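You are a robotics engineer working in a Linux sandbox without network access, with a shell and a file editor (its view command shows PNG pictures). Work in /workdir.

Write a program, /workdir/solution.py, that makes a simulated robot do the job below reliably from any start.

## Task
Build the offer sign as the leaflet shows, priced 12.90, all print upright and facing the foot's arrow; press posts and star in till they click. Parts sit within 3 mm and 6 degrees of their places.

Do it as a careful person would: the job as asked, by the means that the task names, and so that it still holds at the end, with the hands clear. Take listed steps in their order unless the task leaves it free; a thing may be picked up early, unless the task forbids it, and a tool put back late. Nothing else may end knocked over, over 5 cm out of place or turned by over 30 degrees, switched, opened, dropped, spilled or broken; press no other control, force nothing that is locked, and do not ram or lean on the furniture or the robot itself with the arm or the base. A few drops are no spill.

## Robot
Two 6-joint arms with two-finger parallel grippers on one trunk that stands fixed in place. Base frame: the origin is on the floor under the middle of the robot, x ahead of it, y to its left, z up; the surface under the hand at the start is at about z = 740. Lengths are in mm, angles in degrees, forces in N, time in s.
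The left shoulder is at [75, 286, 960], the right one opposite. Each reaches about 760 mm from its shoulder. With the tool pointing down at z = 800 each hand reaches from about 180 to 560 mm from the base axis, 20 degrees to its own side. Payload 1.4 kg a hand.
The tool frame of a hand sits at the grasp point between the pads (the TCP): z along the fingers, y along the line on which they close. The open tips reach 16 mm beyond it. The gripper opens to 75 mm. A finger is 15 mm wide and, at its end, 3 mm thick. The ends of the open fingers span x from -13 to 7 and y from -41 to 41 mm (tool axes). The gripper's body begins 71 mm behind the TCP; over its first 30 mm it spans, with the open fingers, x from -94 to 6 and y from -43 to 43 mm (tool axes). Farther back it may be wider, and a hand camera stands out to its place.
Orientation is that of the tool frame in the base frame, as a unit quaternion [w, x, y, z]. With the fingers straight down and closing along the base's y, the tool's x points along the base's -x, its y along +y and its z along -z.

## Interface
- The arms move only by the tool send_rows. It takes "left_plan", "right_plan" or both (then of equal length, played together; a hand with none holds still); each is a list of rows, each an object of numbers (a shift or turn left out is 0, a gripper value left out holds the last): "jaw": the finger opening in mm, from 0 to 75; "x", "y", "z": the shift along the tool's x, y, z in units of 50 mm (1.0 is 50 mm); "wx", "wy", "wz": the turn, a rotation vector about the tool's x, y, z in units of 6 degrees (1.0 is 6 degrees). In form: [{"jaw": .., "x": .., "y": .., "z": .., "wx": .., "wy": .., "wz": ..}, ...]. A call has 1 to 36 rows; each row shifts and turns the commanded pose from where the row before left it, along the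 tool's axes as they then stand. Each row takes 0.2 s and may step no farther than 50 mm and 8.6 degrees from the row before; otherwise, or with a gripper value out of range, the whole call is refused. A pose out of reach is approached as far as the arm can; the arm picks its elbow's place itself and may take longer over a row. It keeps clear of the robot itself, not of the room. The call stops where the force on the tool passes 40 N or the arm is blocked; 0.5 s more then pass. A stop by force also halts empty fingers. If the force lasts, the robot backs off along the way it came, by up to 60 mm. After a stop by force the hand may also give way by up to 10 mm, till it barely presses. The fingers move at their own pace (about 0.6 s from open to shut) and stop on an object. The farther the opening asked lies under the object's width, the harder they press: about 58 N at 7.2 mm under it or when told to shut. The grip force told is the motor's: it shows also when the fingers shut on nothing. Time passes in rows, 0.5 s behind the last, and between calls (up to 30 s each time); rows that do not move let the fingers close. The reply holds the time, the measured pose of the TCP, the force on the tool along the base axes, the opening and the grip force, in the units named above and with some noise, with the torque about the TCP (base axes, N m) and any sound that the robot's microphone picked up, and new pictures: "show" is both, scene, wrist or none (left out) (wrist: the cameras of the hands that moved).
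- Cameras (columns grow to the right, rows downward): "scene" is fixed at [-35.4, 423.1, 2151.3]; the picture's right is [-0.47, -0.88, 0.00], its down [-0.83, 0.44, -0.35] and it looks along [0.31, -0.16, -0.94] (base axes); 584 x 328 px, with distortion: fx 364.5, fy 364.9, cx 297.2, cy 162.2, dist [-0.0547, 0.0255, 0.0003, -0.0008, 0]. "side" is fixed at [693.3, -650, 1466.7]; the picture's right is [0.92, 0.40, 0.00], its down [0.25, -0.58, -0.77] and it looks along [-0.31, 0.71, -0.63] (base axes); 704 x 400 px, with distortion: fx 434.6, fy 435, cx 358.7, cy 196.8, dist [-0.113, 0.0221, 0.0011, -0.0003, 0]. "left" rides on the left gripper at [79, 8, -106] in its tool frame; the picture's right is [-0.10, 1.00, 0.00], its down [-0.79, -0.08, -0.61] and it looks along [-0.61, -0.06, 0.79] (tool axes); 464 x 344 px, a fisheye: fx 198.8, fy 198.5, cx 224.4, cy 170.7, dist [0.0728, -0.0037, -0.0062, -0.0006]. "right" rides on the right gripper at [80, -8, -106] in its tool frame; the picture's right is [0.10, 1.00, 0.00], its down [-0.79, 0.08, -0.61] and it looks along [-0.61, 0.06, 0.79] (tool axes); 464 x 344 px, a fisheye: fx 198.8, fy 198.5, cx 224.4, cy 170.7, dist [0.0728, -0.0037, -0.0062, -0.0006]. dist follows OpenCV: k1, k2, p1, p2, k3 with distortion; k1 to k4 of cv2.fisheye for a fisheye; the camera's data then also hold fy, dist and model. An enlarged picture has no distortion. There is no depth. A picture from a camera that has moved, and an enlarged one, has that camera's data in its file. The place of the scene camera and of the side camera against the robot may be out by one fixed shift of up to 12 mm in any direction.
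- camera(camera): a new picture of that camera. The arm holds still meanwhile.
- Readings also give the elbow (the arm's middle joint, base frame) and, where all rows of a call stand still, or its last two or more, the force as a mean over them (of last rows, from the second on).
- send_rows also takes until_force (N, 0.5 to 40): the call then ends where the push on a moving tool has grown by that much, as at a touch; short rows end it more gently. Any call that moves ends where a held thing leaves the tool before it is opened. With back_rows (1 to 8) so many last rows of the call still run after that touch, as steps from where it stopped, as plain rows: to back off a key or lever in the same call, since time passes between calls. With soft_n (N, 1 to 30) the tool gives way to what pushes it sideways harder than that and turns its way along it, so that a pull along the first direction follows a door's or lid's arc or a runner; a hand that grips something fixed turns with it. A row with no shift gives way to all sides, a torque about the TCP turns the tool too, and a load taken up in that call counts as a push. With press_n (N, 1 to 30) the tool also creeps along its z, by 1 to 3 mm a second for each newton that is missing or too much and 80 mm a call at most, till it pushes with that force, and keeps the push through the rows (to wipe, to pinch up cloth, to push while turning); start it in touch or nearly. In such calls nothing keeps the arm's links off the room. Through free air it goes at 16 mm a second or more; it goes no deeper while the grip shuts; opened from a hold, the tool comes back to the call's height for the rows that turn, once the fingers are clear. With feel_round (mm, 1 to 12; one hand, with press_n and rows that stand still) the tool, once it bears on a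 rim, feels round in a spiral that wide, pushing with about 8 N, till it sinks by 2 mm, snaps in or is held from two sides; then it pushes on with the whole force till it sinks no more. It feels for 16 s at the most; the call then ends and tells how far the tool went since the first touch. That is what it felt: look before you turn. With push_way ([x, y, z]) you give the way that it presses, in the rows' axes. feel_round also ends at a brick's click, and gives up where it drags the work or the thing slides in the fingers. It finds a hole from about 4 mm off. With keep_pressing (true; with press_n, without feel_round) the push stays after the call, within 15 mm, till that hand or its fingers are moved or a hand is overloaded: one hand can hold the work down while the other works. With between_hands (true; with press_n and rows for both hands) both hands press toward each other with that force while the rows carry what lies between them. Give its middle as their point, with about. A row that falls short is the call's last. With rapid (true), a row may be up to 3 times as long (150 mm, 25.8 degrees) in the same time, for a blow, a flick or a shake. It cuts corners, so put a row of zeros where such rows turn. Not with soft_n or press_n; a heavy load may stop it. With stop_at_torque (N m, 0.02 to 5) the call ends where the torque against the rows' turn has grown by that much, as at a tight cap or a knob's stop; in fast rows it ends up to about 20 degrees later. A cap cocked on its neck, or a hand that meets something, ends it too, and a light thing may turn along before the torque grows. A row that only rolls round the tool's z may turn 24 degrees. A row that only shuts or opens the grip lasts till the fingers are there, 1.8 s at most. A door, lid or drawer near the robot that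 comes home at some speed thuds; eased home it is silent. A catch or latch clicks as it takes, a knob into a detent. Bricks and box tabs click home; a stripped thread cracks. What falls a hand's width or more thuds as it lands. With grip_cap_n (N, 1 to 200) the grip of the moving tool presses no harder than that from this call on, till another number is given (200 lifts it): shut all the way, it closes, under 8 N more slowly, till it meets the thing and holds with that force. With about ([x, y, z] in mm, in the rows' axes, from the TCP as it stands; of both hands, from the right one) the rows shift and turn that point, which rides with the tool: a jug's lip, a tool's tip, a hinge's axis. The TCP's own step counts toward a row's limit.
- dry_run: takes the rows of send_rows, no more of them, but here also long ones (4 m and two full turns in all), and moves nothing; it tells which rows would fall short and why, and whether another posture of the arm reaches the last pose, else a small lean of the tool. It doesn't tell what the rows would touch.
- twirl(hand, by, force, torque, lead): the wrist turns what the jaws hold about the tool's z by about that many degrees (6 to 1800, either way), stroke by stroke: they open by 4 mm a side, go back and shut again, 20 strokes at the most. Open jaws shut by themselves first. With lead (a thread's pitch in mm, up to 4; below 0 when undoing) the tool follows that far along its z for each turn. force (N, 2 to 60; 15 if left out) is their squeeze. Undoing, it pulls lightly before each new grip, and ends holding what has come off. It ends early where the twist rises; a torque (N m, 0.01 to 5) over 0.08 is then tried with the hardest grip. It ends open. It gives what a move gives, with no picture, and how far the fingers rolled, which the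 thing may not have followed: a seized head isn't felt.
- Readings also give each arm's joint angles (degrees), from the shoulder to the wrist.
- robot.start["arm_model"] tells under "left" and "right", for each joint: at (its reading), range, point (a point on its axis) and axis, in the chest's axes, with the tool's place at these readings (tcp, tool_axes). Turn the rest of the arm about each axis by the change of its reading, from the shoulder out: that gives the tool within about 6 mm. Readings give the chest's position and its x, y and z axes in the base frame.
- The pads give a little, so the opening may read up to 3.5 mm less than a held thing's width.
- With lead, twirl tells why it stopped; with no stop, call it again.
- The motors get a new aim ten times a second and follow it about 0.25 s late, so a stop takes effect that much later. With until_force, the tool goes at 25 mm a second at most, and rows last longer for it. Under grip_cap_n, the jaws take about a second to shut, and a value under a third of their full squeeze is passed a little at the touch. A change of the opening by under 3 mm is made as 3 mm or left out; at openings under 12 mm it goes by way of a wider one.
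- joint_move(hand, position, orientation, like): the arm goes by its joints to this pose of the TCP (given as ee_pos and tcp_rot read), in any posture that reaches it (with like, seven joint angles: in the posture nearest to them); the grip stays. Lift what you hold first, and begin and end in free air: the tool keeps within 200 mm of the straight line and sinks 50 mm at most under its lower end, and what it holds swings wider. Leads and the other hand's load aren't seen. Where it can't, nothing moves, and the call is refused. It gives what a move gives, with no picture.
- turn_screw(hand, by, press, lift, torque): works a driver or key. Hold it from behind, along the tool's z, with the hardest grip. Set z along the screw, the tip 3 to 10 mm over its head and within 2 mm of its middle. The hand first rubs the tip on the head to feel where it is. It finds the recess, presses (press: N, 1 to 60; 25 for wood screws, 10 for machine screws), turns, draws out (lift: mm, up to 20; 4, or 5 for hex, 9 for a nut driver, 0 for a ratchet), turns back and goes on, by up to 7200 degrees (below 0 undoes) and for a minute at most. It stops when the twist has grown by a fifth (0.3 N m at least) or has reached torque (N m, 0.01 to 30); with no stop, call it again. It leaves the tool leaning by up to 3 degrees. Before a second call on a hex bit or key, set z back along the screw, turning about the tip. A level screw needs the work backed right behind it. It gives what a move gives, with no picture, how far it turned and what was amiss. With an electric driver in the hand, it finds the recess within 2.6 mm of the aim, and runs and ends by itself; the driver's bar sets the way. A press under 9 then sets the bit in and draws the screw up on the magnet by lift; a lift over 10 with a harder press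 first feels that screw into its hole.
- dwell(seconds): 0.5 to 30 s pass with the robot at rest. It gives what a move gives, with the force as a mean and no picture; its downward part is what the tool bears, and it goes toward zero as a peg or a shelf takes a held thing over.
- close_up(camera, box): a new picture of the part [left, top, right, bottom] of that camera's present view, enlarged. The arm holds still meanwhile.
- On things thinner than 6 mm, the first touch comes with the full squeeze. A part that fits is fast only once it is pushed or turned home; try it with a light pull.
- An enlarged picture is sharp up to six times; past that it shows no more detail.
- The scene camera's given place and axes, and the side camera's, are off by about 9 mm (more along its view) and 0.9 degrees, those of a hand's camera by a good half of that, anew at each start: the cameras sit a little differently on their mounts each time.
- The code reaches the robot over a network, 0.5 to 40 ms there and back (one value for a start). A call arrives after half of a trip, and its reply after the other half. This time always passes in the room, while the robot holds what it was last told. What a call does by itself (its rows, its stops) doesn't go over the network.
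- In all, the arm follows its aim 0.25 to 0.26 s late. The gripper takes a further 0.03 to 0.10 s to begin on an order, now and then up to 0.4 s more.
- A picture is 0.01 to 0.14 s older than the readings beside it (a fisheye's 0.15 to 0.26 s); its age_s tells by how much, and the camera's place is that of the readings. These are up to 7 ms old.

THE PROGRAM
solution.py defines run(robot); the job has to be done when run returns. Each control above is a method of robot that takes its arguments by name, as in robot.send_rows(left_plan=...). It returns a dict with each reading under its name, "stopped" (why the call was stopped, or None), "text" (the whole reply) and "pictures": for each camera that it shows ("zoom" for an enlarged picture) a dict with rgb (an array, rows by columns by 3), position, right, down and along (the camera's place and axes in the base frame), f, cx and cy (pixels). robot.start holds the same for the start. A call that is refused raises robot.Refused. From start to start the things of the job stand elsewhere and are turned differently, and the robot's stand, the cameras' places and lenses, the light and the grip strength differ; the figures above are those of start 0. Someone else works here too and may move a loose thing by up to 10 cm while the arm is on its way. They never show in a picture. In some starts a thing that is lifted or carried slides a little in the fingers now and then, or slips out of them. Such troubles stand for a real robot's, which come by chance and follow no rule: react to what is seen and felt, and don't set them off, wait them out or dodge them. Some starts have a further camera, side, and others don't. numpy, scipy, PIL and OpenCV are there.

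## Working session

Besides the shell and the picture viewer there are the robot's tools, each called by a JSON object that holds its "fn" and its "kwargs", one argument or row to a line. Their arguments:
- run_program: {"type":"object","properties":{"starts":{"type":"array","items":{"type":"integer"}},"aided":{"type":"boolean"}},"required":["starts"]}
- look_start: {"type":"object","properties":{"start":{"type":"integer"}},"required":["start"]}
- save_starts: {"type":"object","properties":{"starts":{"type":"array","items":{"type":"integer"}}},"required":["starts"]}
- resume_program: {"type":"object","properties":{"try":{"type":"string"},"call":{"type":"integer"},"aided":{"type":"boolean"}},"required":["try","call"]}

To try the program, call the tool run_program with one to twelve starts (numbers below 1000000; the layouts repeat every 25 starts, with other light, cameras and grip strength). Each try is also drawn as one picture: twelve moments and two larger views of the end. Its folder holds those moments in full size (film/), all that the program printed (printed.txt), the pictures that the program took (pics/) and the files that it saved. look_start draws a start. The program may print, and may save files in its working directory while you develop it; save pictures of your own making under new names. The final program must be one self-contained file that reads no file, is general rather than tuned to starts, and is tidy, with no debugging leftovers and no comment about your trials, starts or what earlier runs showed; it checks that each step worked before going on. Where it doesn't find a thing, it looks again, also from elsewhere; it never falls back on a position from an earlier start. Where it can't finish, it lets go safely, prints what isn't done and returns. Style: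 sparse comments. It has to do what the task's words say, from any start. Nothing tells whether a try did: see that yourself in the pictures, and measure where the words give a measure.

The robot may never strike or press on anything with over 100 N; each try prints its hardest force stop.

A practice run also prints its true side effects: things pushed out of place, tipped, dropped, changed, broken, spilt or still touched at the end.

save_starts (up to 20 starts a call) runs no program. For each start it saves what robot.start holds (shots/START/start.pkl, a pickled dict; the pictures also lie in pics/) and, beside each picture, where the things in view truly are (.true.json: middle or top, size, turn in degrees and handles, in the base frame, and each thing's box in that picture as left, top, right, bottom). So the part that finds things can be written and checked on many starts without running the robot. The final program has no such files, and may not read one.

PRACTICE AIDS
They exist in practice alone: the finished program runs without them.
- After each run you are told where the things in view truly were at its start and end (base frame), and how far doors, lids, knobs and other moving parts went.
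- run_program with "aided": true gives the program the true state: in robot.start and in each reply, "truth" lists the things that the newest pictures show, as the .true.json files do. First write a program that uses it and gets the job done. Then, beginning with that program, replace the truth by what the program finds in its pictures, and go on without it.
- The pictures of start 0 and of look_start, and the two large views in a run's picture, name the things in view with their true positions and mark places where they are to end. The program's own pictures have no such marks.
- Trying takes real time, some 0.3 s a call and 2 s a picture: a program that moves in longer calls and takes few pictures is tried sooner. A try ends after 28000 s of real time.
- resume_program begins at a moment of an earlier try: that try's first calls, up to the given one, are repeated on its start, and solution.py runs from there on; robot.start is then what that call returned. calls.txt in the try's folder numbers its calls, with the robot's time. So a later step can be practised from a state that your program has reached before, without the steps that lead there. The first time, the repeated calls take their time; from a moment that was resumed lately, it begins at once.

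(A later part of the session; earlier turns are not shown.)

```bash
"""        goals = [q for q in PARKS * arm.mirror if self.clearance(arm, q, load=arm.load(), alone=True)[0] > 12]
""","""        goals = (LOADED_PARKS if arm.held else PARKS) * arm.mirror
        goals = [q for q in goals if self.clearance(arm, q, load=arm.load(), alone=True)[0] > 12]
        goals.sort(key=lambda q: -min(self.over_table(arm, q), 90))
""",
"[30, -30, 100, 82, 0, 0]])\n","[30, -30, 100, 82, 0, 0]])\nLOADED_PARKS = np.array([[heading, lean, 90 - lean, 70, 0, 0] for heading in (50, 35, 20, 5, -10) for lean in (0, -15)])\n",
"    def face(self, arm, points",'''    def stations(self, arm):
        """Postures in which an arm holds its load well clear over the table, within the other arm's reach."""
        G = np.tile(np.eye(4), (4000, 1, 1))
        G[:, :3, :3] = Rotation.from_quat(self.rng.normal(size=(len(G), 4))).as_matrix()
        G[:, :3, 3] = self.rng.uniform((280, -220, TABLE + 110), (580, 260, TABLE + 400), (len(G), 3))
        q = arm.posture(G)
        q = q[(room(q) > 10) & (inset(self.table, G[:, :3, 3]) > 80)]
        return q[self.clearance(arm, q, load=arm.load(), alone=True) > 35]

    def face(self, arm, points''')
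between('src/g_plan.py','def width_in','def leaned','''def edge_grips(xs, z):
    """Those that close on a part's top and bottom."""
    return shift(z=z) @ turn(x=90) @ grips(xs, [0], ACROSS + 90)


def width_in(grip, size):
    return float(np.round(np.abs(grip[:3, 1]) @ size))


def turns(shape, *vectors):
    return [turn(*v, about=middle_of(shape)) for v in ((0, 0, 0), *vectors)]


class Kind(NamedTuple):
    grips: np.ndarray  # those that it can be put in with
    spare: np.ndarray  # others, for a part that has fallen
    turns: list  # that leave its outline much the same
    size: tuple  # between the pads, along each axis
    end: tuple  # half sizes of the end that enters
    lean: tuple  # how far one corner of that end is dipped to lead the way, along x and y
    aside: tuple  # how far from the walls that corner is set down
    rolls: tuple  # how far askew the fingers may take it, if it stands out of reach otherwise
    weight: float
    clicks: bool = False


ROLLS, YAWS, FLIPS = (0, -3, 3, -6, 6, -9, 9, -13, 13), (0, 90, 180, 270), 180 * np.eye(3)
ACROSS, BELOW = np.r_[-120:-59:15, 60:121:15], (150, 180, 210)
POST_KIND = Kind(
    grips([0], (70, 95, 120, 145, 172), (0, 15, 30, 45, 58, 70, 82), YAWS),
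    grips([0], (45, 70, 95, 120, 145), np.r_[-135:-44:15, 90:136:15], YAWS),
    turns(POST, FLIPS[0], (0, 0, 90), (127.279, 127.279, 0)), (24, 18, 0), (12, 9), (6, 8), (4, 4), (0,), 1.6, True)
SLAT_KIND = Kind(
    grips((-60, -50, -40, -20, 0, 20, 40, 50, 60), [32], range(-40, 41, 10)),
    np.r_[edge_grips((-60, 0, 60), 21), grips((-60, 0, 60), [10], BELOW), grips((-88, 88), [21], ACROSS)],
    turns(NAME, *FLIPS), (0, 5, 42), (99.5, 0), (2.5, 0), (2.5, 0), ROLLS, 0.5)
CASSETTE_KIND = SLAT_KIND._replace(
    grips=np.r_[grips(range(-10, 31, 5), [14], range(-15, 16, 5), [180]), grips(range(-30, 11, 5), [14], range(-15, 16, 5), [0])],
    spare=np.r_[edge_grips(POCKETS, 11), grips((-45, 45), [10], BELOW)], turns=turns(CASSETTE, FLIPS[2]), size=(0, 18, 22), weight=0.9)
TILE_KIND = Kind(
    grips((-7, 0, 7), [58.5], (-35, -25, -12, 0, 12, 20, 25, 32)),
    np.r_[grips([0], (10, 32, 54), ACROSS, (90, 270)), grips([0], [5.5], BELOW), grips((-11, 11), (12, 52), ACROSS)],
    turns(TILE, *FLIPS), (38, 5, 0), (19, 2.5), (3, 12), (2.6, 2.6), ROLLS, 0.1)
RAIL_KIND = Kind(
    grips((-30, 0, 30), [12.5], range(-30, 31, 10)),
    np.r_[edge_grips((-70, -35, 0, 35, 70), 9), grips((-60, 0, 60), [6], BELOW), grips((-60, 60), [12.5], (-30, 0, 30))],
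    turns(RAIL, (90, 0, 0), FLIPS[0], (-90, 0, 0)), (0, 22, 18), (0, 0), (0, 0), (0, 0), range(-28, 29, 4), 1.0)
STAR_KIND = Kind(
    grips([0], (52, 64), range(-60, 61, 10)),
    np.r_[grips([0], [7], ACROSS, (90, 270)), grips([0], [8], BELOW), grips((-20, 20), [STAR_MIDDLE], ACROSS)],
    turns(STAR), (30, 5, 0), (15, 2.5), (5, 12), (4, 2.6), ROLLS, 0.2, True)


def pinches(shape, grip):
    """Whether the ends of the pads still lie on a part."""
    P = apply(grip, [(x, 0, z) for x in (-6, -1, 4) for z in (13.2, 8)])
    return box_gap(P, np.eye(4), [(middle, half + 15 * np.abs(grip[:3, 1])) for middle, half in shape.boxes]).min() < 0


''')
sub('src/g_plan.py',
"def __init__(self, part, kind, seats, mouth, built):\n        self.part, self.kind, self.depth, self.built = part, kind, mouth - seats[0][2, 3], built\n",
"def __init__(self, part, kind, seats, mouth, built, mark=None):\n        self.part, self.kind, self.depth, self.built, self.mark = part, kind, mouth - seats[0][2, 3], built, mark\n",
"self.sideways, self.way, self.entered, self.pressed, self.done = kind is POST_KIND, None, False, 0, False","self.sideways, self.way, self.entered, self.done = kind is POST_KIND, None, False, False\n        self.misses = self.pressed = 0",
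"""        if self.part.parent in cell.hands():
            worth[self.way.index] = 12 if arm.held is self.part else -np.inf
""","""        if self.part.parent in cell.hands():
            worth[self.way.index:self.way.index + 1] = 12 if arm.held is self.part else -np.inf
""",
"# ---------------------------------------------------------------- sliding the foot",'''class Relay:
    """Every grip on a step's part, and the ways from one to another by passing it between the hands."""

    def __init__(self, cell, step):
        self.cell, self.step, kind = cell, step, step.kind
        self.holds = np.r_[kind.grips, kind.spare]
        self.widths = np.array([width_in(hold, kind.size) for hold in self.holds])
        alone = Frame('part', shift(z=2000), step.part.shape)
        own = np.array([hand_gaps(alone.pose @ hold, width + SPARE, [alone]) for hold, width in zip(self.holds, self.widths)])
        off_middle = np.linalg.norm(spread(self.holds, PAD[None])[:, 0] - middle_of(alone.shape), axis=1)
        self.sound = leeway(2 * own) - 5 - 0.03 * kind.weight * off_middle
        balls = [hand_beads(width + SPARE)[::4] for width in self.widths]
        self.balls = [np.c_[apply(hold, b[:, :3]), b[:, 3]] for hold, b in zip(self.holds, balls)]
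        self.all_balls, self.starts = np.concatenate(self.balls), np.cumsum([0] + [len(b) for b in balls[:-1]])
        passes = np.array([self.passes(b) for b in self.balls])
        things = cell.without(step.part, *cell.family(cell.foot))
        direct = {arm: np.full(len(self.holds), -np.inf) for arm in cell.arms}
        for arm, k in itertools.product(cell.arms, np.unique(step.indices)):
            taking = np.where(np.arange(len(kind.grips)) == k, 12, -np.inf)
            way = step.best(cell, cell.foot.pose, {arm: (taking, kind.grips)}, things)
            direct[arm][k] = way.merit if way else -np.inf
        self.direct = self.values = direct
        for _ in range(3):
            self.values = {arm: np.maximum(direct[arm], (passes + self.values[cell.other(arm)]).max(1) - 25) for arm in cell.arms}

    def passes(self, balls):
        """The worth of each grip for one hand while the other fills these balls."""
        between = (cdist(balls[:, :3], self.all_balls[:, :3]) - balls[:, 3:]).min(0) - self.all_balls[:, 3]
        return 2 * leeway((np.minimum.reduceat(between, self.starts) - 10) / 2.5) - 10 + self.sound

    def nearest(self, hold):
        """The number of the grip that is most like this one, and how far off it is."""
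        off = [norm(delta(known, hold)) for known in self.holds]
        return int(np.argmin(off)), min(off)

    def lift(self, arms):
        """The best way to take the part up from where it lies, or None."""
        cell, part, options = self.cell, self.step.part, []
        things = cell.without(part)
        for arm in arms:
            G = part.pose @ self.holds
            q = arm.posture(np.stack([G, G @ shift(z=-40), shift(z=25) @ G], axis=1))
            merit = ease(room(q).min(1) + 1) + self.sound + np.maximum(self.values[arm], -90) / 3 - 0.05 * np.arccos(-G[:, 2, 2]) / DEG
            for k in np.flatnonzero(np.isfinite(merit)):
                backs, opening = np.arange(0, 13.0), self.widths[k] + SPARE
                free = hand_gaps(many(lambda back: G[k] @ shift(z=-back), backs), opening, things) > -0.3
                back = backs[free.argmax()]
                if free.any() and pinches(part.shape, self.holds[k] @ shift(z=-back)):
                    lifted = arm.posture(G[k] @ shift(z=-back - 6))
                    gap = cell.clearance(arm, np.r_[[lifted], q[k, 1:]], opening, things=things, alone=True).min()
                    take = self.holds[k] @ shift(z=2.5 - back if back else 0)  # down till the tips touch
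                    options.append(Way(merit[k] + leeway(gap) - 0.3 * back, arm, k, take, take, None, None, 0))
        best = max(options, key=lambda way: way.merit, default=None)
        return best if best and np.isfinite(best.merit) else None

    def meeting(self, giver):
        """The giver's posture and the other hand's way for the best hand-over, or None."""
        cell, part, taker = self.cell, self.step.part, self.cell.other(giver)
        balls = hand_beads(round(giver.opening) + SPARE)
        balls = np.concatenate([np.c_[apply(inv(part.local) @ shift(z=-back), balls[:, :3]), balls[:, 3]] for back in (0, 25, 50)])
        value = self.passes(balls) + self.values[taker]
        ks, q = np.argsort(-value)[:40], cell.stations(giver)
        H = giver.links(q)[-1]
        G = (H @ part.local)[:, None] @ self.holds[ks]
        Q = taker.posture(np.stack([G, G @ shift(z=-60)], axis=2))
        q = np.stack([q, giver.posture(H @ shift(z=-50))], axis=1)
        merit = value[ks] + ease(room(Q).min(-1) - 4) + (ease(room(q).min(-1) - 4) - 0.015 * (H[:, 2, 3] - TABLE))[:, None]
        best = (-np.inf, None, None)
        for i, j in zip(*np.unravel_index(np.argsort(-merit, axis=None)[:400], merit.shape)):
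            if merit[i, j] + 10 > best[0]:
                (P, r), (S, s) = giver.balls(q[i], shoulder=True), taker.balls(Q[i, j], 40, shoulder=True)
                between = min(apart(P[:, r > 30], r[r > 30], S, s).min(), apart(S[:, s > 30], s[s > 30], P, r).min())
                gap = cell.clearance(taker, Q[i, j], 40, things=cell.without(part), alone=True).min()
                total = merit[i, j] + leeway(between / 4) + leeway(gap / 4)
                if total > best[0]:
                    best = total, q[i, 0], Way(total, taker, ks[j], self.holds[ks[j]], self.holds[ks[j]], None, None, 0)
        return best[1:] if best[2] else None


# ---------------------------------------------------------------- sliding the foot''')
sub('src/h_job.py',
"        self.things, self.table, self.seats, self.steps = [UNKNOWN], None, {}, []\n",
"        self.homes = {part: (part.parent, part.local) for part in self.missing[7:]}\n        self.things, self.seats, self.steps, self.fallen = [UNKNOWN], {}, [], set()\n",
'''    def tour(self, arm):
        """Lets a hand's camera see the table from several postures, which also shows where the hand truly is."""
        for q in SURVEY * arm.mirror:
            if self.route(arm, q):
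                self.travel(arm, q)
                view = self.panorama(arm)
                fit = self.fit([(view, self.without(UNKNOWN))], 1500)
                trace(fit, 'tour')
                fit.accept() if fit.support(*self.things) > 0.3 else fit.undo()
                if self.missing:
                    self.search([view])
        self.park(arm)
''','''    def register(self, view, tries=1500):
        """Lets the known things in a view tell where its camera is."""
        fit = self.fit([(view, self.without(UNKNOWN))], tries)
        trace(fit, 'tour')
        fit.accept() if fit.support(*self.things) > 0.3 else fit.undo()
        return view

    def tour(self, arm):
        """Views of the table from a hand's camera in several postures, which also show where the hand truly is."""
        for q in SURVEY * arm.mirror:
            if self.route(arm, q):
                self.travel(arm, q)
                yield self.register(self.panorama(arm))
        self.park(arm)

    def seek(self, arm):
        for view in self.tour(arm):
            if self.missing:
                self.search([view])
''',
"            fit.accept()\n            self.tour(arm)","            fit.accept()\n            self.seek(arm)",
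"                    self.tour(arm)\n        finally","                    self.seek(arm)\n        finally",
"""        moved = [t for t in self.things if t.parent is None and fit.weakest(t) < 0.3]
        if not moved:
""","""        moved = [t for t in self.things if t.parent is None and fit.weakest(t) < 0.3 and fit.share([t]).sum() > 9]
        self.things, moved = self.without(*self.fallen.intersection(moved)), [t for t in moved if t not in self.fallen]
        if not moved:
""",
"""            self.things, self.missing = self.without(UNKNOWN) + self.missing, []
""","""            self.fallen.update({self.rail, self.cassette}.intersection(self.missing))
            self.things, self.missing = self.without(UNKNOWN) + [t for t in self.missing if t not in self.fallen], []
""",
"""        listed = [(self.name, SLAT_KIND, [shift(z=NAME_Z)], RAIL_Z), (self.cassette, CASSETTE_KIND, [shift(z=CASSETTE_Z)], RAIL_Z)]
        listed += [(figures[PRICE[k]], TILE_KIND, [shift(POCKETS[k], 0, POCKET_FLOOR)], CASSETTE_Z + POCKET_TOP) for k in (0, 3, 1, 2)]
        listed += [(self.header, SLAT_KIND, [shift(z=HEADER_Z)], RAIL_Z), (self.rail, RAIL_KIND, both(0, RAIL_Z), RAIL_Z + 12),
                   (self.star, STAR_KIND, [shift(z=SLOT_FLOOR)], RAIL_Z + 18)]
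        for part, kind, seats, mouth in listed:
            self.steps.append(Step(part, kind, seats, mouth, built))
""","""        listed = [(self.name, SLAT_KIND, [shift(z=NAME_Z)], RAIL_Z, NAME_PRINT),
                  (self.cassette, CASSETTE_KIND, [shift(z=CASSETTE_Z)], RAIL_Z, CASSETTE_STRIPE),
                  *[(figures[PRICE[k]], TILE_KIND, [shift(POCKETS[k], 0, POCKET_FLOOR)], CASSETTE_Z + POCKET_TOP, FIGURES[PRICE[k]])
                    for k in (0, 3, 1, 2)],
                  (self.header, SLAT_KIND, [shift(z=HEADER_Z)], RAIL_Z, HEADER_PRINT),
                  (self.rail, RAIL_KIND, both(0, RAIL_Z), RAIL_Z + 12, RAIL_SLOT),
                  (self.star, STAR_KIND, [shift(z=SLOT_FLOOR)], RAIL_Z + 18, None)]
        for part, kind, seats, mouth, mark in listed:
            self.steps.append(Step(part, kind, seats, mouth, built, mark))
""")
sub('src/i_build.py',
"class Job(Stock):","class Builder(Stock):",
"np.abs(np.kron(np.eye(2), grip[:3, :3])) @ sigmas","in_axes(grip, sigmas)",
"""        over = np.concatenate(part.shape.corners)[:, 2].max() - apply(inv(part.local), (0, 0, 16))[2]
        guesses = [part.local @ shift(z=-slid) for slid in np.arange(8, min(over, 45), 8)]
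        guesses += [shift(x=slid) @ part.local for slid in (-24, -12, 12, 24) if slid * arm.hand.pose[2, 0] < 6]
""","""        down = -arm.hand.pose[2, :3] * [1, 0, 1]
        slides = [slid * down for slid in range(8, 45, 8)] + [slid * EX for slid in (-24, -12, 12, 24) if slid * down[0] > -6]
        guesses = [M for M in (shift(*d) @ part.local for d in slides) if pinches(part.shape, inv(M))]
""",
"            self.belief.loosen(thing, 3 * (SEATED if thing.parent else LOOSE))\n\n        self.park(self.other(arm))\n",
"            self.belief.loosen(thing, 3 * (SEATED if thing.parent or thing in self.fallen else LOOSE))\n\n        if self.other(arm).held is not thing:\n            self.park(self.other(arm))\n",
"self.family(thing.chain()[-1]), tag='near')","self.family([f for f in thing.chain() if f in self.things][-1]), tag='near')",
"        arm.held.attach(None)\n        arm.held = None\n","        if arm.held.parent is arm.hand:\n            arm.held.attach(None)\n        arm.held = None\n",
"""                thing.local = flat(*planar(thing.pose))
                self.belief.loosen(thing, (5, 5, 0, 0, 0, 3), 0, pivot)""","""                thing.local = laid(thing.shape, thing.pose)
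                self.belief.loosen(thing, in_axes(inv(thing.pose), (5, 5, 0, 0, 0, 3)), 0, pivot)""",
"        step.way = way = max(options","        way = max(options",
"        self.pick(step)\n        self.travel(way.arm","        self.pick(step, way)\n        self.travel(way.arm")
between('src/i_build.py','    def pick(self','        arm.weight, upright','''    def lose(self, part):
        part.attach(None)
        self.things = self.without(part)
        self.fallen.add(part)

    def pick(self, step, way):
        """Takes a part from where it is, be it from the other hand."""
        part, (_, arm, _, take, grip, *_) = step.part, way
        giver = self.other(arm)
        try:
            self.grasp(arm, part, take, width_in(grip, step.kind.size), step.sideways or way.seat is None)
        except Trouble:
            step.misses += 1
            if step.misses > 1 and giver.held is not part:
                self.lose(part)
            raise
        top, off = part.pose[2, 3] + 45, delta(take, inv(part.pose) @ arm.hand.pose) * [1, 0, 1, 0, 1, 0]
        step.way, part.parent, part.local, arm.held = way, arm.hand, inv(grip @ nudge(off)), part
        self.shake(step, IN_HAND, keep=0)
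        if giver.held is part:
            arm.weight = step.kind.weight
            self.release(giver, part, SPARE, True)
            return self.check_grip(step, self.arms, outline(part), tag='passed')
        if step.entered:
            return
''')
between('src/i_build.py','    def do(self',None,'')
open('src/j_rescue.py','w').write('''class Job(Builder):
    def which_way(self, step, views):
        """Turns a fallen part's frame the way round that fits these views best; tells how well it fits and whether that is sure."""
        part, before, trials = step.part, step.part.local, []
        for T in step.kind.turns:
            part.local, belief = before @ T, Belief()
            belief.loosen(part, (2.5, 2.5, 2.5, 2, 2, 2), pivot=middle_of(part.shape))
            fit = Fit(belief, [(view, [part]) for view in views], self.things + self.hands())
            match = max(step.mark.match(view, part.pose, self.without(part) + self.hands()) for view in views) if step.mark else 0
            trials.append((fit.evidence(part) + 100 * max(match - 0.6, 0), match, fit.support(part), part.local))
        log('  which way', np.array([t[0] for t in trials]), np.array([100 * t[1] for t in trials]), np.array([100 * t[2] for t in trials]))
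        trials.sort(key=lambda trial: -trial[0])
        score, match, support, part.local = trials[0]
        trace(Fit(Belief(), [(view, [part]) for view in views], self.things + self.hands(), 0), 'which')
        return support, match > 0.82 if step.mark else all(score > trial[0] + 4 for trial in trials[1:])

    def places(self, step):
        """Where a part may stand inside other things: each with its parent and its pose there."""
        places = [self.homes[step.part]] if step.part in self.homes else []
        if step.way and step.way.corner is not None:
            host, seat = self.host(step)
            places += [(host, seat @ shift(z=z)) for z in np.arange(0, step.depth, 5)]
        return places

    def close_in(self, hull, part):
        """Adds near views of where the part seems to lie to the hull, and returns them."""
        views, points = [], outline(part)
        for arm, way in itertools.product(sorted(self.arms, key=lambda arm: norm(arm.base[:3, 3] - points.mean(0))),
                                          ((0, 0, 1), (-0.5, 0.9, 1), (-0.5, -0.9, 1))):
            if len(views) < 3 and self.face(arm, points, [way]):
                self.register(self.panorama(arm), 500)
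                views.append(self.picture(arm, np.r_[points + 20, points - 20]).freeze())
                hull.add(views[-1], self.without(part) + self.hands())
        for arm in self.arms:
            self.park(arm)
        return views

    def hunt(self, step):
        """Finds a part that has fallen."""
        part, hull = step.part, Hull(step.part.shape, self.things, self.table)
        for view in itertools.chain(self.overview(), *map(self.tour, self.arms)):
            hull.add(view.freeze(), self.things + self.hands())
        found = sorted(map(hull.rest, hull.seeds()), key=lambda f: -f[0])
        places = [(hull.rate((parent.pose @ local)[None])[0], parent, local) for parent, local in self.places(step)]
        score, parent, local = max(places, key=lambda place: place[0], default=(-1, None, None))
        log('hunt', part.name, ['%.2f' % f[0] for f in found], 'place %.2f' % score); keep(self, hull, 'far')
        self.things = self.things + [part]
        if score > max(found[0][0] - 0.1, 0.25):
            part.parent, part.local = parent, local
            self.belief.loosen(part, 2 * SEATED, keep=0)
            step.entered = parent not in self.blocks
            return self.fallen.discard(part)
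        step.entered = False
        for _, part.local in found[:3]:
            views = self.close_in(hull, part)
            score, part.local = hull.rest(apply(part.local, middle_of(part.shape))[:2])
            keep(self, hull, 'near')
            support = self.which_way(step, views)[0] if views else 0
            log('found', '%.2f %.2f' % (score, support), apply(part.pose, middle_of(part.shape)), 'up', 10 * part.pose[2, :3], 'true', [t['centre'] for n, T in truths().items() for t in T if part.name.split()[-1] in n and norm(apply(part.pose, middle_of(part.shape)) - t['centre']) < 60])
            if score > -0.1 and support > 0.35:
                if np.all(np.abs(delta(laid(part.shape, part.local), part.local)) < 2.5):
                    part.local = laid(part.shape, part.local)
                return self.belief.loosen(part, (2, 2, 2, 1, 1, 1), 0, middle_of(part.shape))
        self.lose(part)
        raise Trouble(f'the {part.name} has fallen and is not to be found')

    def identify(self, step):
        """Shows a part to the other hand's camera, side by side, till it is sure which way round it is held."""
        part, arm, shown = step.part, step.way.arm, []
        watcher, face = self.other(arm), step.mark.corner if step.mark else np.eye(4)
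        toward = np.array([-0.4, -arm.mirror[0], 0.6])
        sides = [-(part.local @ T @ face)[:3, 1] for T in step.kind.turns]
        for side in sides if len(sides) > 1 else ():
            if any(side @ other > 0.7 for other in shown):
                continue
            shown.append(side)
            self.park(watcher)
            q = self.stations(arm)
            H = arm.links(q)[-1]
            merit = H[:, :3, :3] @ side @ toward - np.abs(H[:, 1, 3]) / 1000 - np.abs(q - arm.q).sum(1) / 2000
            self.travel(arm, *q[np.argsort(-merit)[:4]])
            if self.face(watcher, outline(part), [arm.hand.pose[:3, :3] @ side]):
                self.check_grip(step, self.arms, outline(part), tag='show')
                before = part.local
                sure = self.which_way(step, [self.picture(eye, outline(part)) for eye in self.arms])[1]
                T = min(step.kind.turns, key=lambda T: norm(delta(before @ T, part.local)))
                part.local, step.way = before @ T, step.way._replace(grip=inv(T) @ step.way.grip)
                self.shake(step, IN_HAND, keep=0)
                if sure:
                    break
        else:
            if len(sides) > 1:
                raise Trouble(f'it is not clear which way round the {part.name} is')
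        self.fallen.discard(part)

    def regrip(self, step):
        """Gets a part, however it lies or is held, into a grip that it can be put in with."""
        part, relay = step.part, Relay(self, step)
        if part.parent not in self.hands():
            way = relay.lift(self.arms)
            if way is None:
                raise Trouble(f'no hand can take up the {part.name}')
            log('== lift', way.arm.side, way.index, 'm%.0f' % way.merit, 'tilt %.0f' % (180 - tilt_of(part.pose @ way.take)))
            self.pick(step, way)
        if part in self.fallen:
            self.identify(step)
        for _ in range(4):
            arm, (index, off) = step.way.arm, relay.nearest(inv(part.local))
            step.way = step.way._replace(index=index)
            log('  holds', arm.side, index, 'off %.1f' % off, 'direct %.0f' % relay.direct[arm][index], 'value %.0f' % relay.values[arm][index])
            if off < 9 and relay.direct[arm][index] >= relay.values[arm][index] - 5 > -np.inf:
                return
            meeting = relay.meeting(arm)
            if meeting is None:
                return
            log('== pass', meeting[1].arm.side, meeting[1].index, 'm%.0f' % meeting[1].merit)
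            self.park(self.other(arm))
            self.travel(arm, meeting[0])
            self.check_grip(step, [arm], outline(part), tag='offer')
            self.pick(step, meeting[1])

    def do(self, step):
        for _ in range(3):
            if step.part in self.fallen:
                self.regrip(step)
            way = self.choose(step)
            for remedy in (self.place_foot, lambda: self.regrip(step))[::-1 if step.part.parent in self.hands() else 1]:
                if way is None or way.merit < 0:
                    remedy()
                    way = self.choose(step)
            if way is None:
                raise Trouble(f'no hand can bring the {step.part.name} to its seat')
            if way.arm.held is step.part:
                step.way = way
            else:
                self.pick(step, way)
            eyes = self.watch(step)[0] if step.entered else self.insert(step)
            self.lower(step)
            self.let_go(step)
            step.done = self.seated(step, eyes)
            if step.done:
                return
        raise Trouble(f'the {step.part.name} does not go home')

    def retreat(self, arm):
        """Takes a hand, with the part that it may hold, out of whatever it is at."""
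        arm.relax()
        step = next((step for step in self.steps if step.part is arm.held), None)
        if arm.held is self.foot:
            self.leave(arm)
        elif step and arm.opening < 2:
            self.lose(arm.held)
            arm.held, arm.weight = None, 0.0
        elif step and step.way.corner is not None and self.depth(step) > min(0.6 * step.depth, 30) and norm(self.tip(step)[:2]) < 6:
            self.let_go(step)
        elif not arm.held and self.clearance(arm, arm.q)[0] < 10:
            arm.hold(3, jaw=min(arm.opening + 12, 75))
        for _ in range(8):
            if self.clearance(arm, arm.q, load=arm.load(), alone=bool(arm.held))[0] < 15:
                ways = np.array([[backed(arm.hand.pose, d, along) for d in (12, 25)] for along in (False, True)[:2 - bool(arm.held)]])
                free = [self.clearance(arm, arm.posture(way)).sum() + 5 * min(room(arm.posture(way[1])), 0) for way in ways]
                self.glide(arm, ways[np.argmax(free), 1], 8, free=False)

    def persist(self, action, *arguments):
        for attempt in range(TRIES):
            try:
                if attempt:
                    for arm in sorted(self.arms, key=lambda arm: bool(arm.held)):
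                        self.retreat(arm)
                    self.take_stock()
                for step in self.steps:
                    if step.part not in self.things:
                        self.hunt(step)
                return action(*arguments)
            except (Trouble, self.robot.Refused) as trouble:
                say('TROUBLE', trouble)
                if attempt == TRIES - 1:
                    raise
''')
sub('src/dbg.py',"'entered','pressed','done'","'entered','pressed','misses','done'","isinstance(v,(type,Shape,Kind,Frame))","isinstance(v,(type,Shape,Kind,Frame,Print))",
"ids[id(FINGERS[1])]='F1'","ids[id(FINGERS[1])]='F1'; ids.update({id(s):'L%d'%k for k,s in enumerate(LIMBS)})","F1=FINGERS[1])","F1=FINGERS[1],L0=LIMBS[0],L1=LIMBS[1],L2=LIMBS[2])",
"DBG['rect']=['price cassette']","""
def keep(j,hull,tag):
    DBG['k']=DBG.get('k',0)+1; ims=[]
    for v,m in hull.sights[-(3 if tag=='near' else 11):]:
        im=cv2.resize(v.rgb,(232,232))[:,:,::-1].astype(float); im[...,2]+=120*np.maximum(cv2.resize(m[...,0],(232,232)),0); im[...,0]+=90*(cv2.resize(m[...,0],(232,232))==0); ims.append(im.clip(0,255).astype(np.uint8))
    ims+=[0*ims[0]]*(-len(ims)%6); cv2.imwrite(f"h_{DBG['k']:02d}_{tag}.jpg",np.vstack([np.hstack(ims[k:k+6]) for k in range(0,len(ims),6)]))
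    checkpoint(j,'hull%02d'%DBG['k'],dict(figs=j.figures,shape=hull.shape,views=[(cv2.imencode('.jpg',v.rgb,[1,95])[1].tobytes(),v.f,v.centre,v.camera.pose) for v,m in hull.sights],truth=DBG['truth']))
""")
sub('ck.py',"F1=FINGERS[1])","F1=FINGERS[1],L0=LIMBS[0],L1=LIMBS[1],L2=LIMBS[2])")
E
python3 p9.py && cat > t16.py <<'E'
from mock import *
j=mock(7); j.foot.local=flat(393,56,156)
print('loaded parks',[forward(j.left.base,q)[-1][:3,3].round().tolist() for q in LOADED_PARKS[::3]])
rng=np.random.default_rng(0)
for k in (0,2,3,4,9,10):
    st=j.steps[k]; part=st.part; t=time.time(); R=Relay(j,st); t1=time.time()-t; old=part.parent,part.local; out=[]
    for n in range(6):
        M=pose((rng.uniform(330,520),rng.uniform(200,260),760),rot((0,0,rng.uniform(0,360)))@rot((90*rng.choice([1,-1]),0,0)))@shift(*-middle_of(part.shape))
        part.parent,part.local=None,laid(part.shape,M); keepthings=j.things; j.things=[j.leaflet,j.foot,part]
        t=time.time(); w=R.lift(j.arms); s='None'
        if w:
            s=f'{w.arm.side[0]}{w.index} m{w.merit:.0f} b{delta(R.holds[w.index],w.take)[2]:.1f}'
            for h in range(3):
                arm=w.arm; part.parent,part.local,arm.held=arm.hand,inv(w.grip),part; arm.opening=R.widths[w.index]
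                if R.direct[arm][w.index]>=R.values[arm][w.index]-5: arm.held=None; break
                m=R.meeting(arm); arm.held=None
                if not m: s+=' >none'; break
                w=m[1]; s+=f' >{w.arm.side[0]}{w.index} m{w.merit:.0f}'
        out.append(s+' %.0fs'%(time.time()-t)); j.things=keepthings
    part.parent,part.local=old
    print(part.name,len(st.kind.grips),len(R.holds),'t%.1f'%t1,' | '.join(out),flush=True)
E
python3 t16.py
```

```text
loaded parks [[257.0, 534.0, 1043.0], [255.0, 436.0, 1034.0], [365.0, 327.0, 1043.0], [294.0, 259.0, 1034.0]]
post 140 360 t1.8 l259 m9 b0.0 >r117 m42 0s | l241 m9 b0.0 >r89 m44 0s | l47 m15 b1.5 0s | l45 m15 b1.5 0s | l241 m9 b0.0 >r89 m44 0s | l45 m15 b1.5 0s
name slat 162 280 t0.3 r220 m-1 b-5.5 >l101 m32 0s | l186 m-2 b-3.5 >r227 m14 >l101 m21 0s | l186 m-2 b-3.5 >r227 m15 >l119 m26 0s | l196 m-2 b-3.5 >r258 m14 >l155 m38 0s | l197 m-2 b-3.5 >r34 m15 >l155 m28 0s | l187 m-2 b-3.5 >r249 m14 >l155 m40 0s
price cassette 126 218 t0.3 l180 m-0 b0.0 >r135 m14 >l55 m40 0s | r154 m3 b1.5 >l62 m33 0s | l170 m0 b0.0 >r211 m19 >l61 m36 0s | r154 m3 b1.5 >l62 m34 0s | l170 m0 b0.0 >r211 m19 >l60 m34 0s | r145 m5 b1.5 >l174 m-13 >r140 m17 >l61 m45 0s
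tile 48 194 t0.2 l64 m7 b-4.5 >r45 m45 0s | l63 m7 b-3.5 >r36 m38 0s | l52 m8 b-3.5 >r34 m46 0s | l64 m7 b-4.5 >r45 m45 0s | l53 m8 b-3.5 >r45 m45 0s | l64 m7 b-4.5 >r45 m46 0s
top rail 42 172 t0.2 r131 m8 b0.0 >l26 m49 0s | l126 m7 b0.0 >r29 m39 0s | l59 m5 b0.0 >r14 m38 0s | l46 m6 b0.0 >r157 m23 >l27 m46 0s | l76 m6 b0.0 >r14 m34 0s | l56 m7 b0.0 >r0 m37 0s
star 52 118 t0.1 l57 m7 b-3.5 >r25 m40 0s | l56 m7 b-3.5 >r28 m43 0s | l56 m7 b-3.5 >r28 m43 0s | l70 m3 b-5.5 >r25 m43 0s | l57 m7 b-3.5 >r25 m41 0s | l57 m7 b-3.5 >r25 m35 0s
```

```bash
cd /workdir; ls; wc -l src/*
```

```text
an1.py
an2.py
an3.py
an4.py
an5.py
ck.py
dev.py
ed.py
ex
lay.py
lg.sh
meas.py
meas2.py
meas3.py
mk.py
mock.py
mont.py
p1.py
p2.py
p3.py
p4.py
p5.py
p6.py
p7.py
p8.py
p9.py
pics
plot.py
runs
shots
solution.py
src
src_037
start0
t.py
t10.py
t11.py
t12.py
t13.py
t14.py
t15.py
t16.py
t2.py
t3.py
t4.py
t5.py
t6.py
t7.py
t8.py
t9.py
v
   120 src/a_geom.py
   171 src/b_shapes.py
   282 src/c_fit.py
   241 src/d_find.py
    81 src/dbg.py
   259 src/e_arm.py
    38 src/exp0.py
   269 src/f_cell.py
   497 src/g_plan.py
   148 src/h_job.py
   373 src/i_build.py
   178 src/j_rescue.py
    42 src/kin0.py
  2699 total
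```

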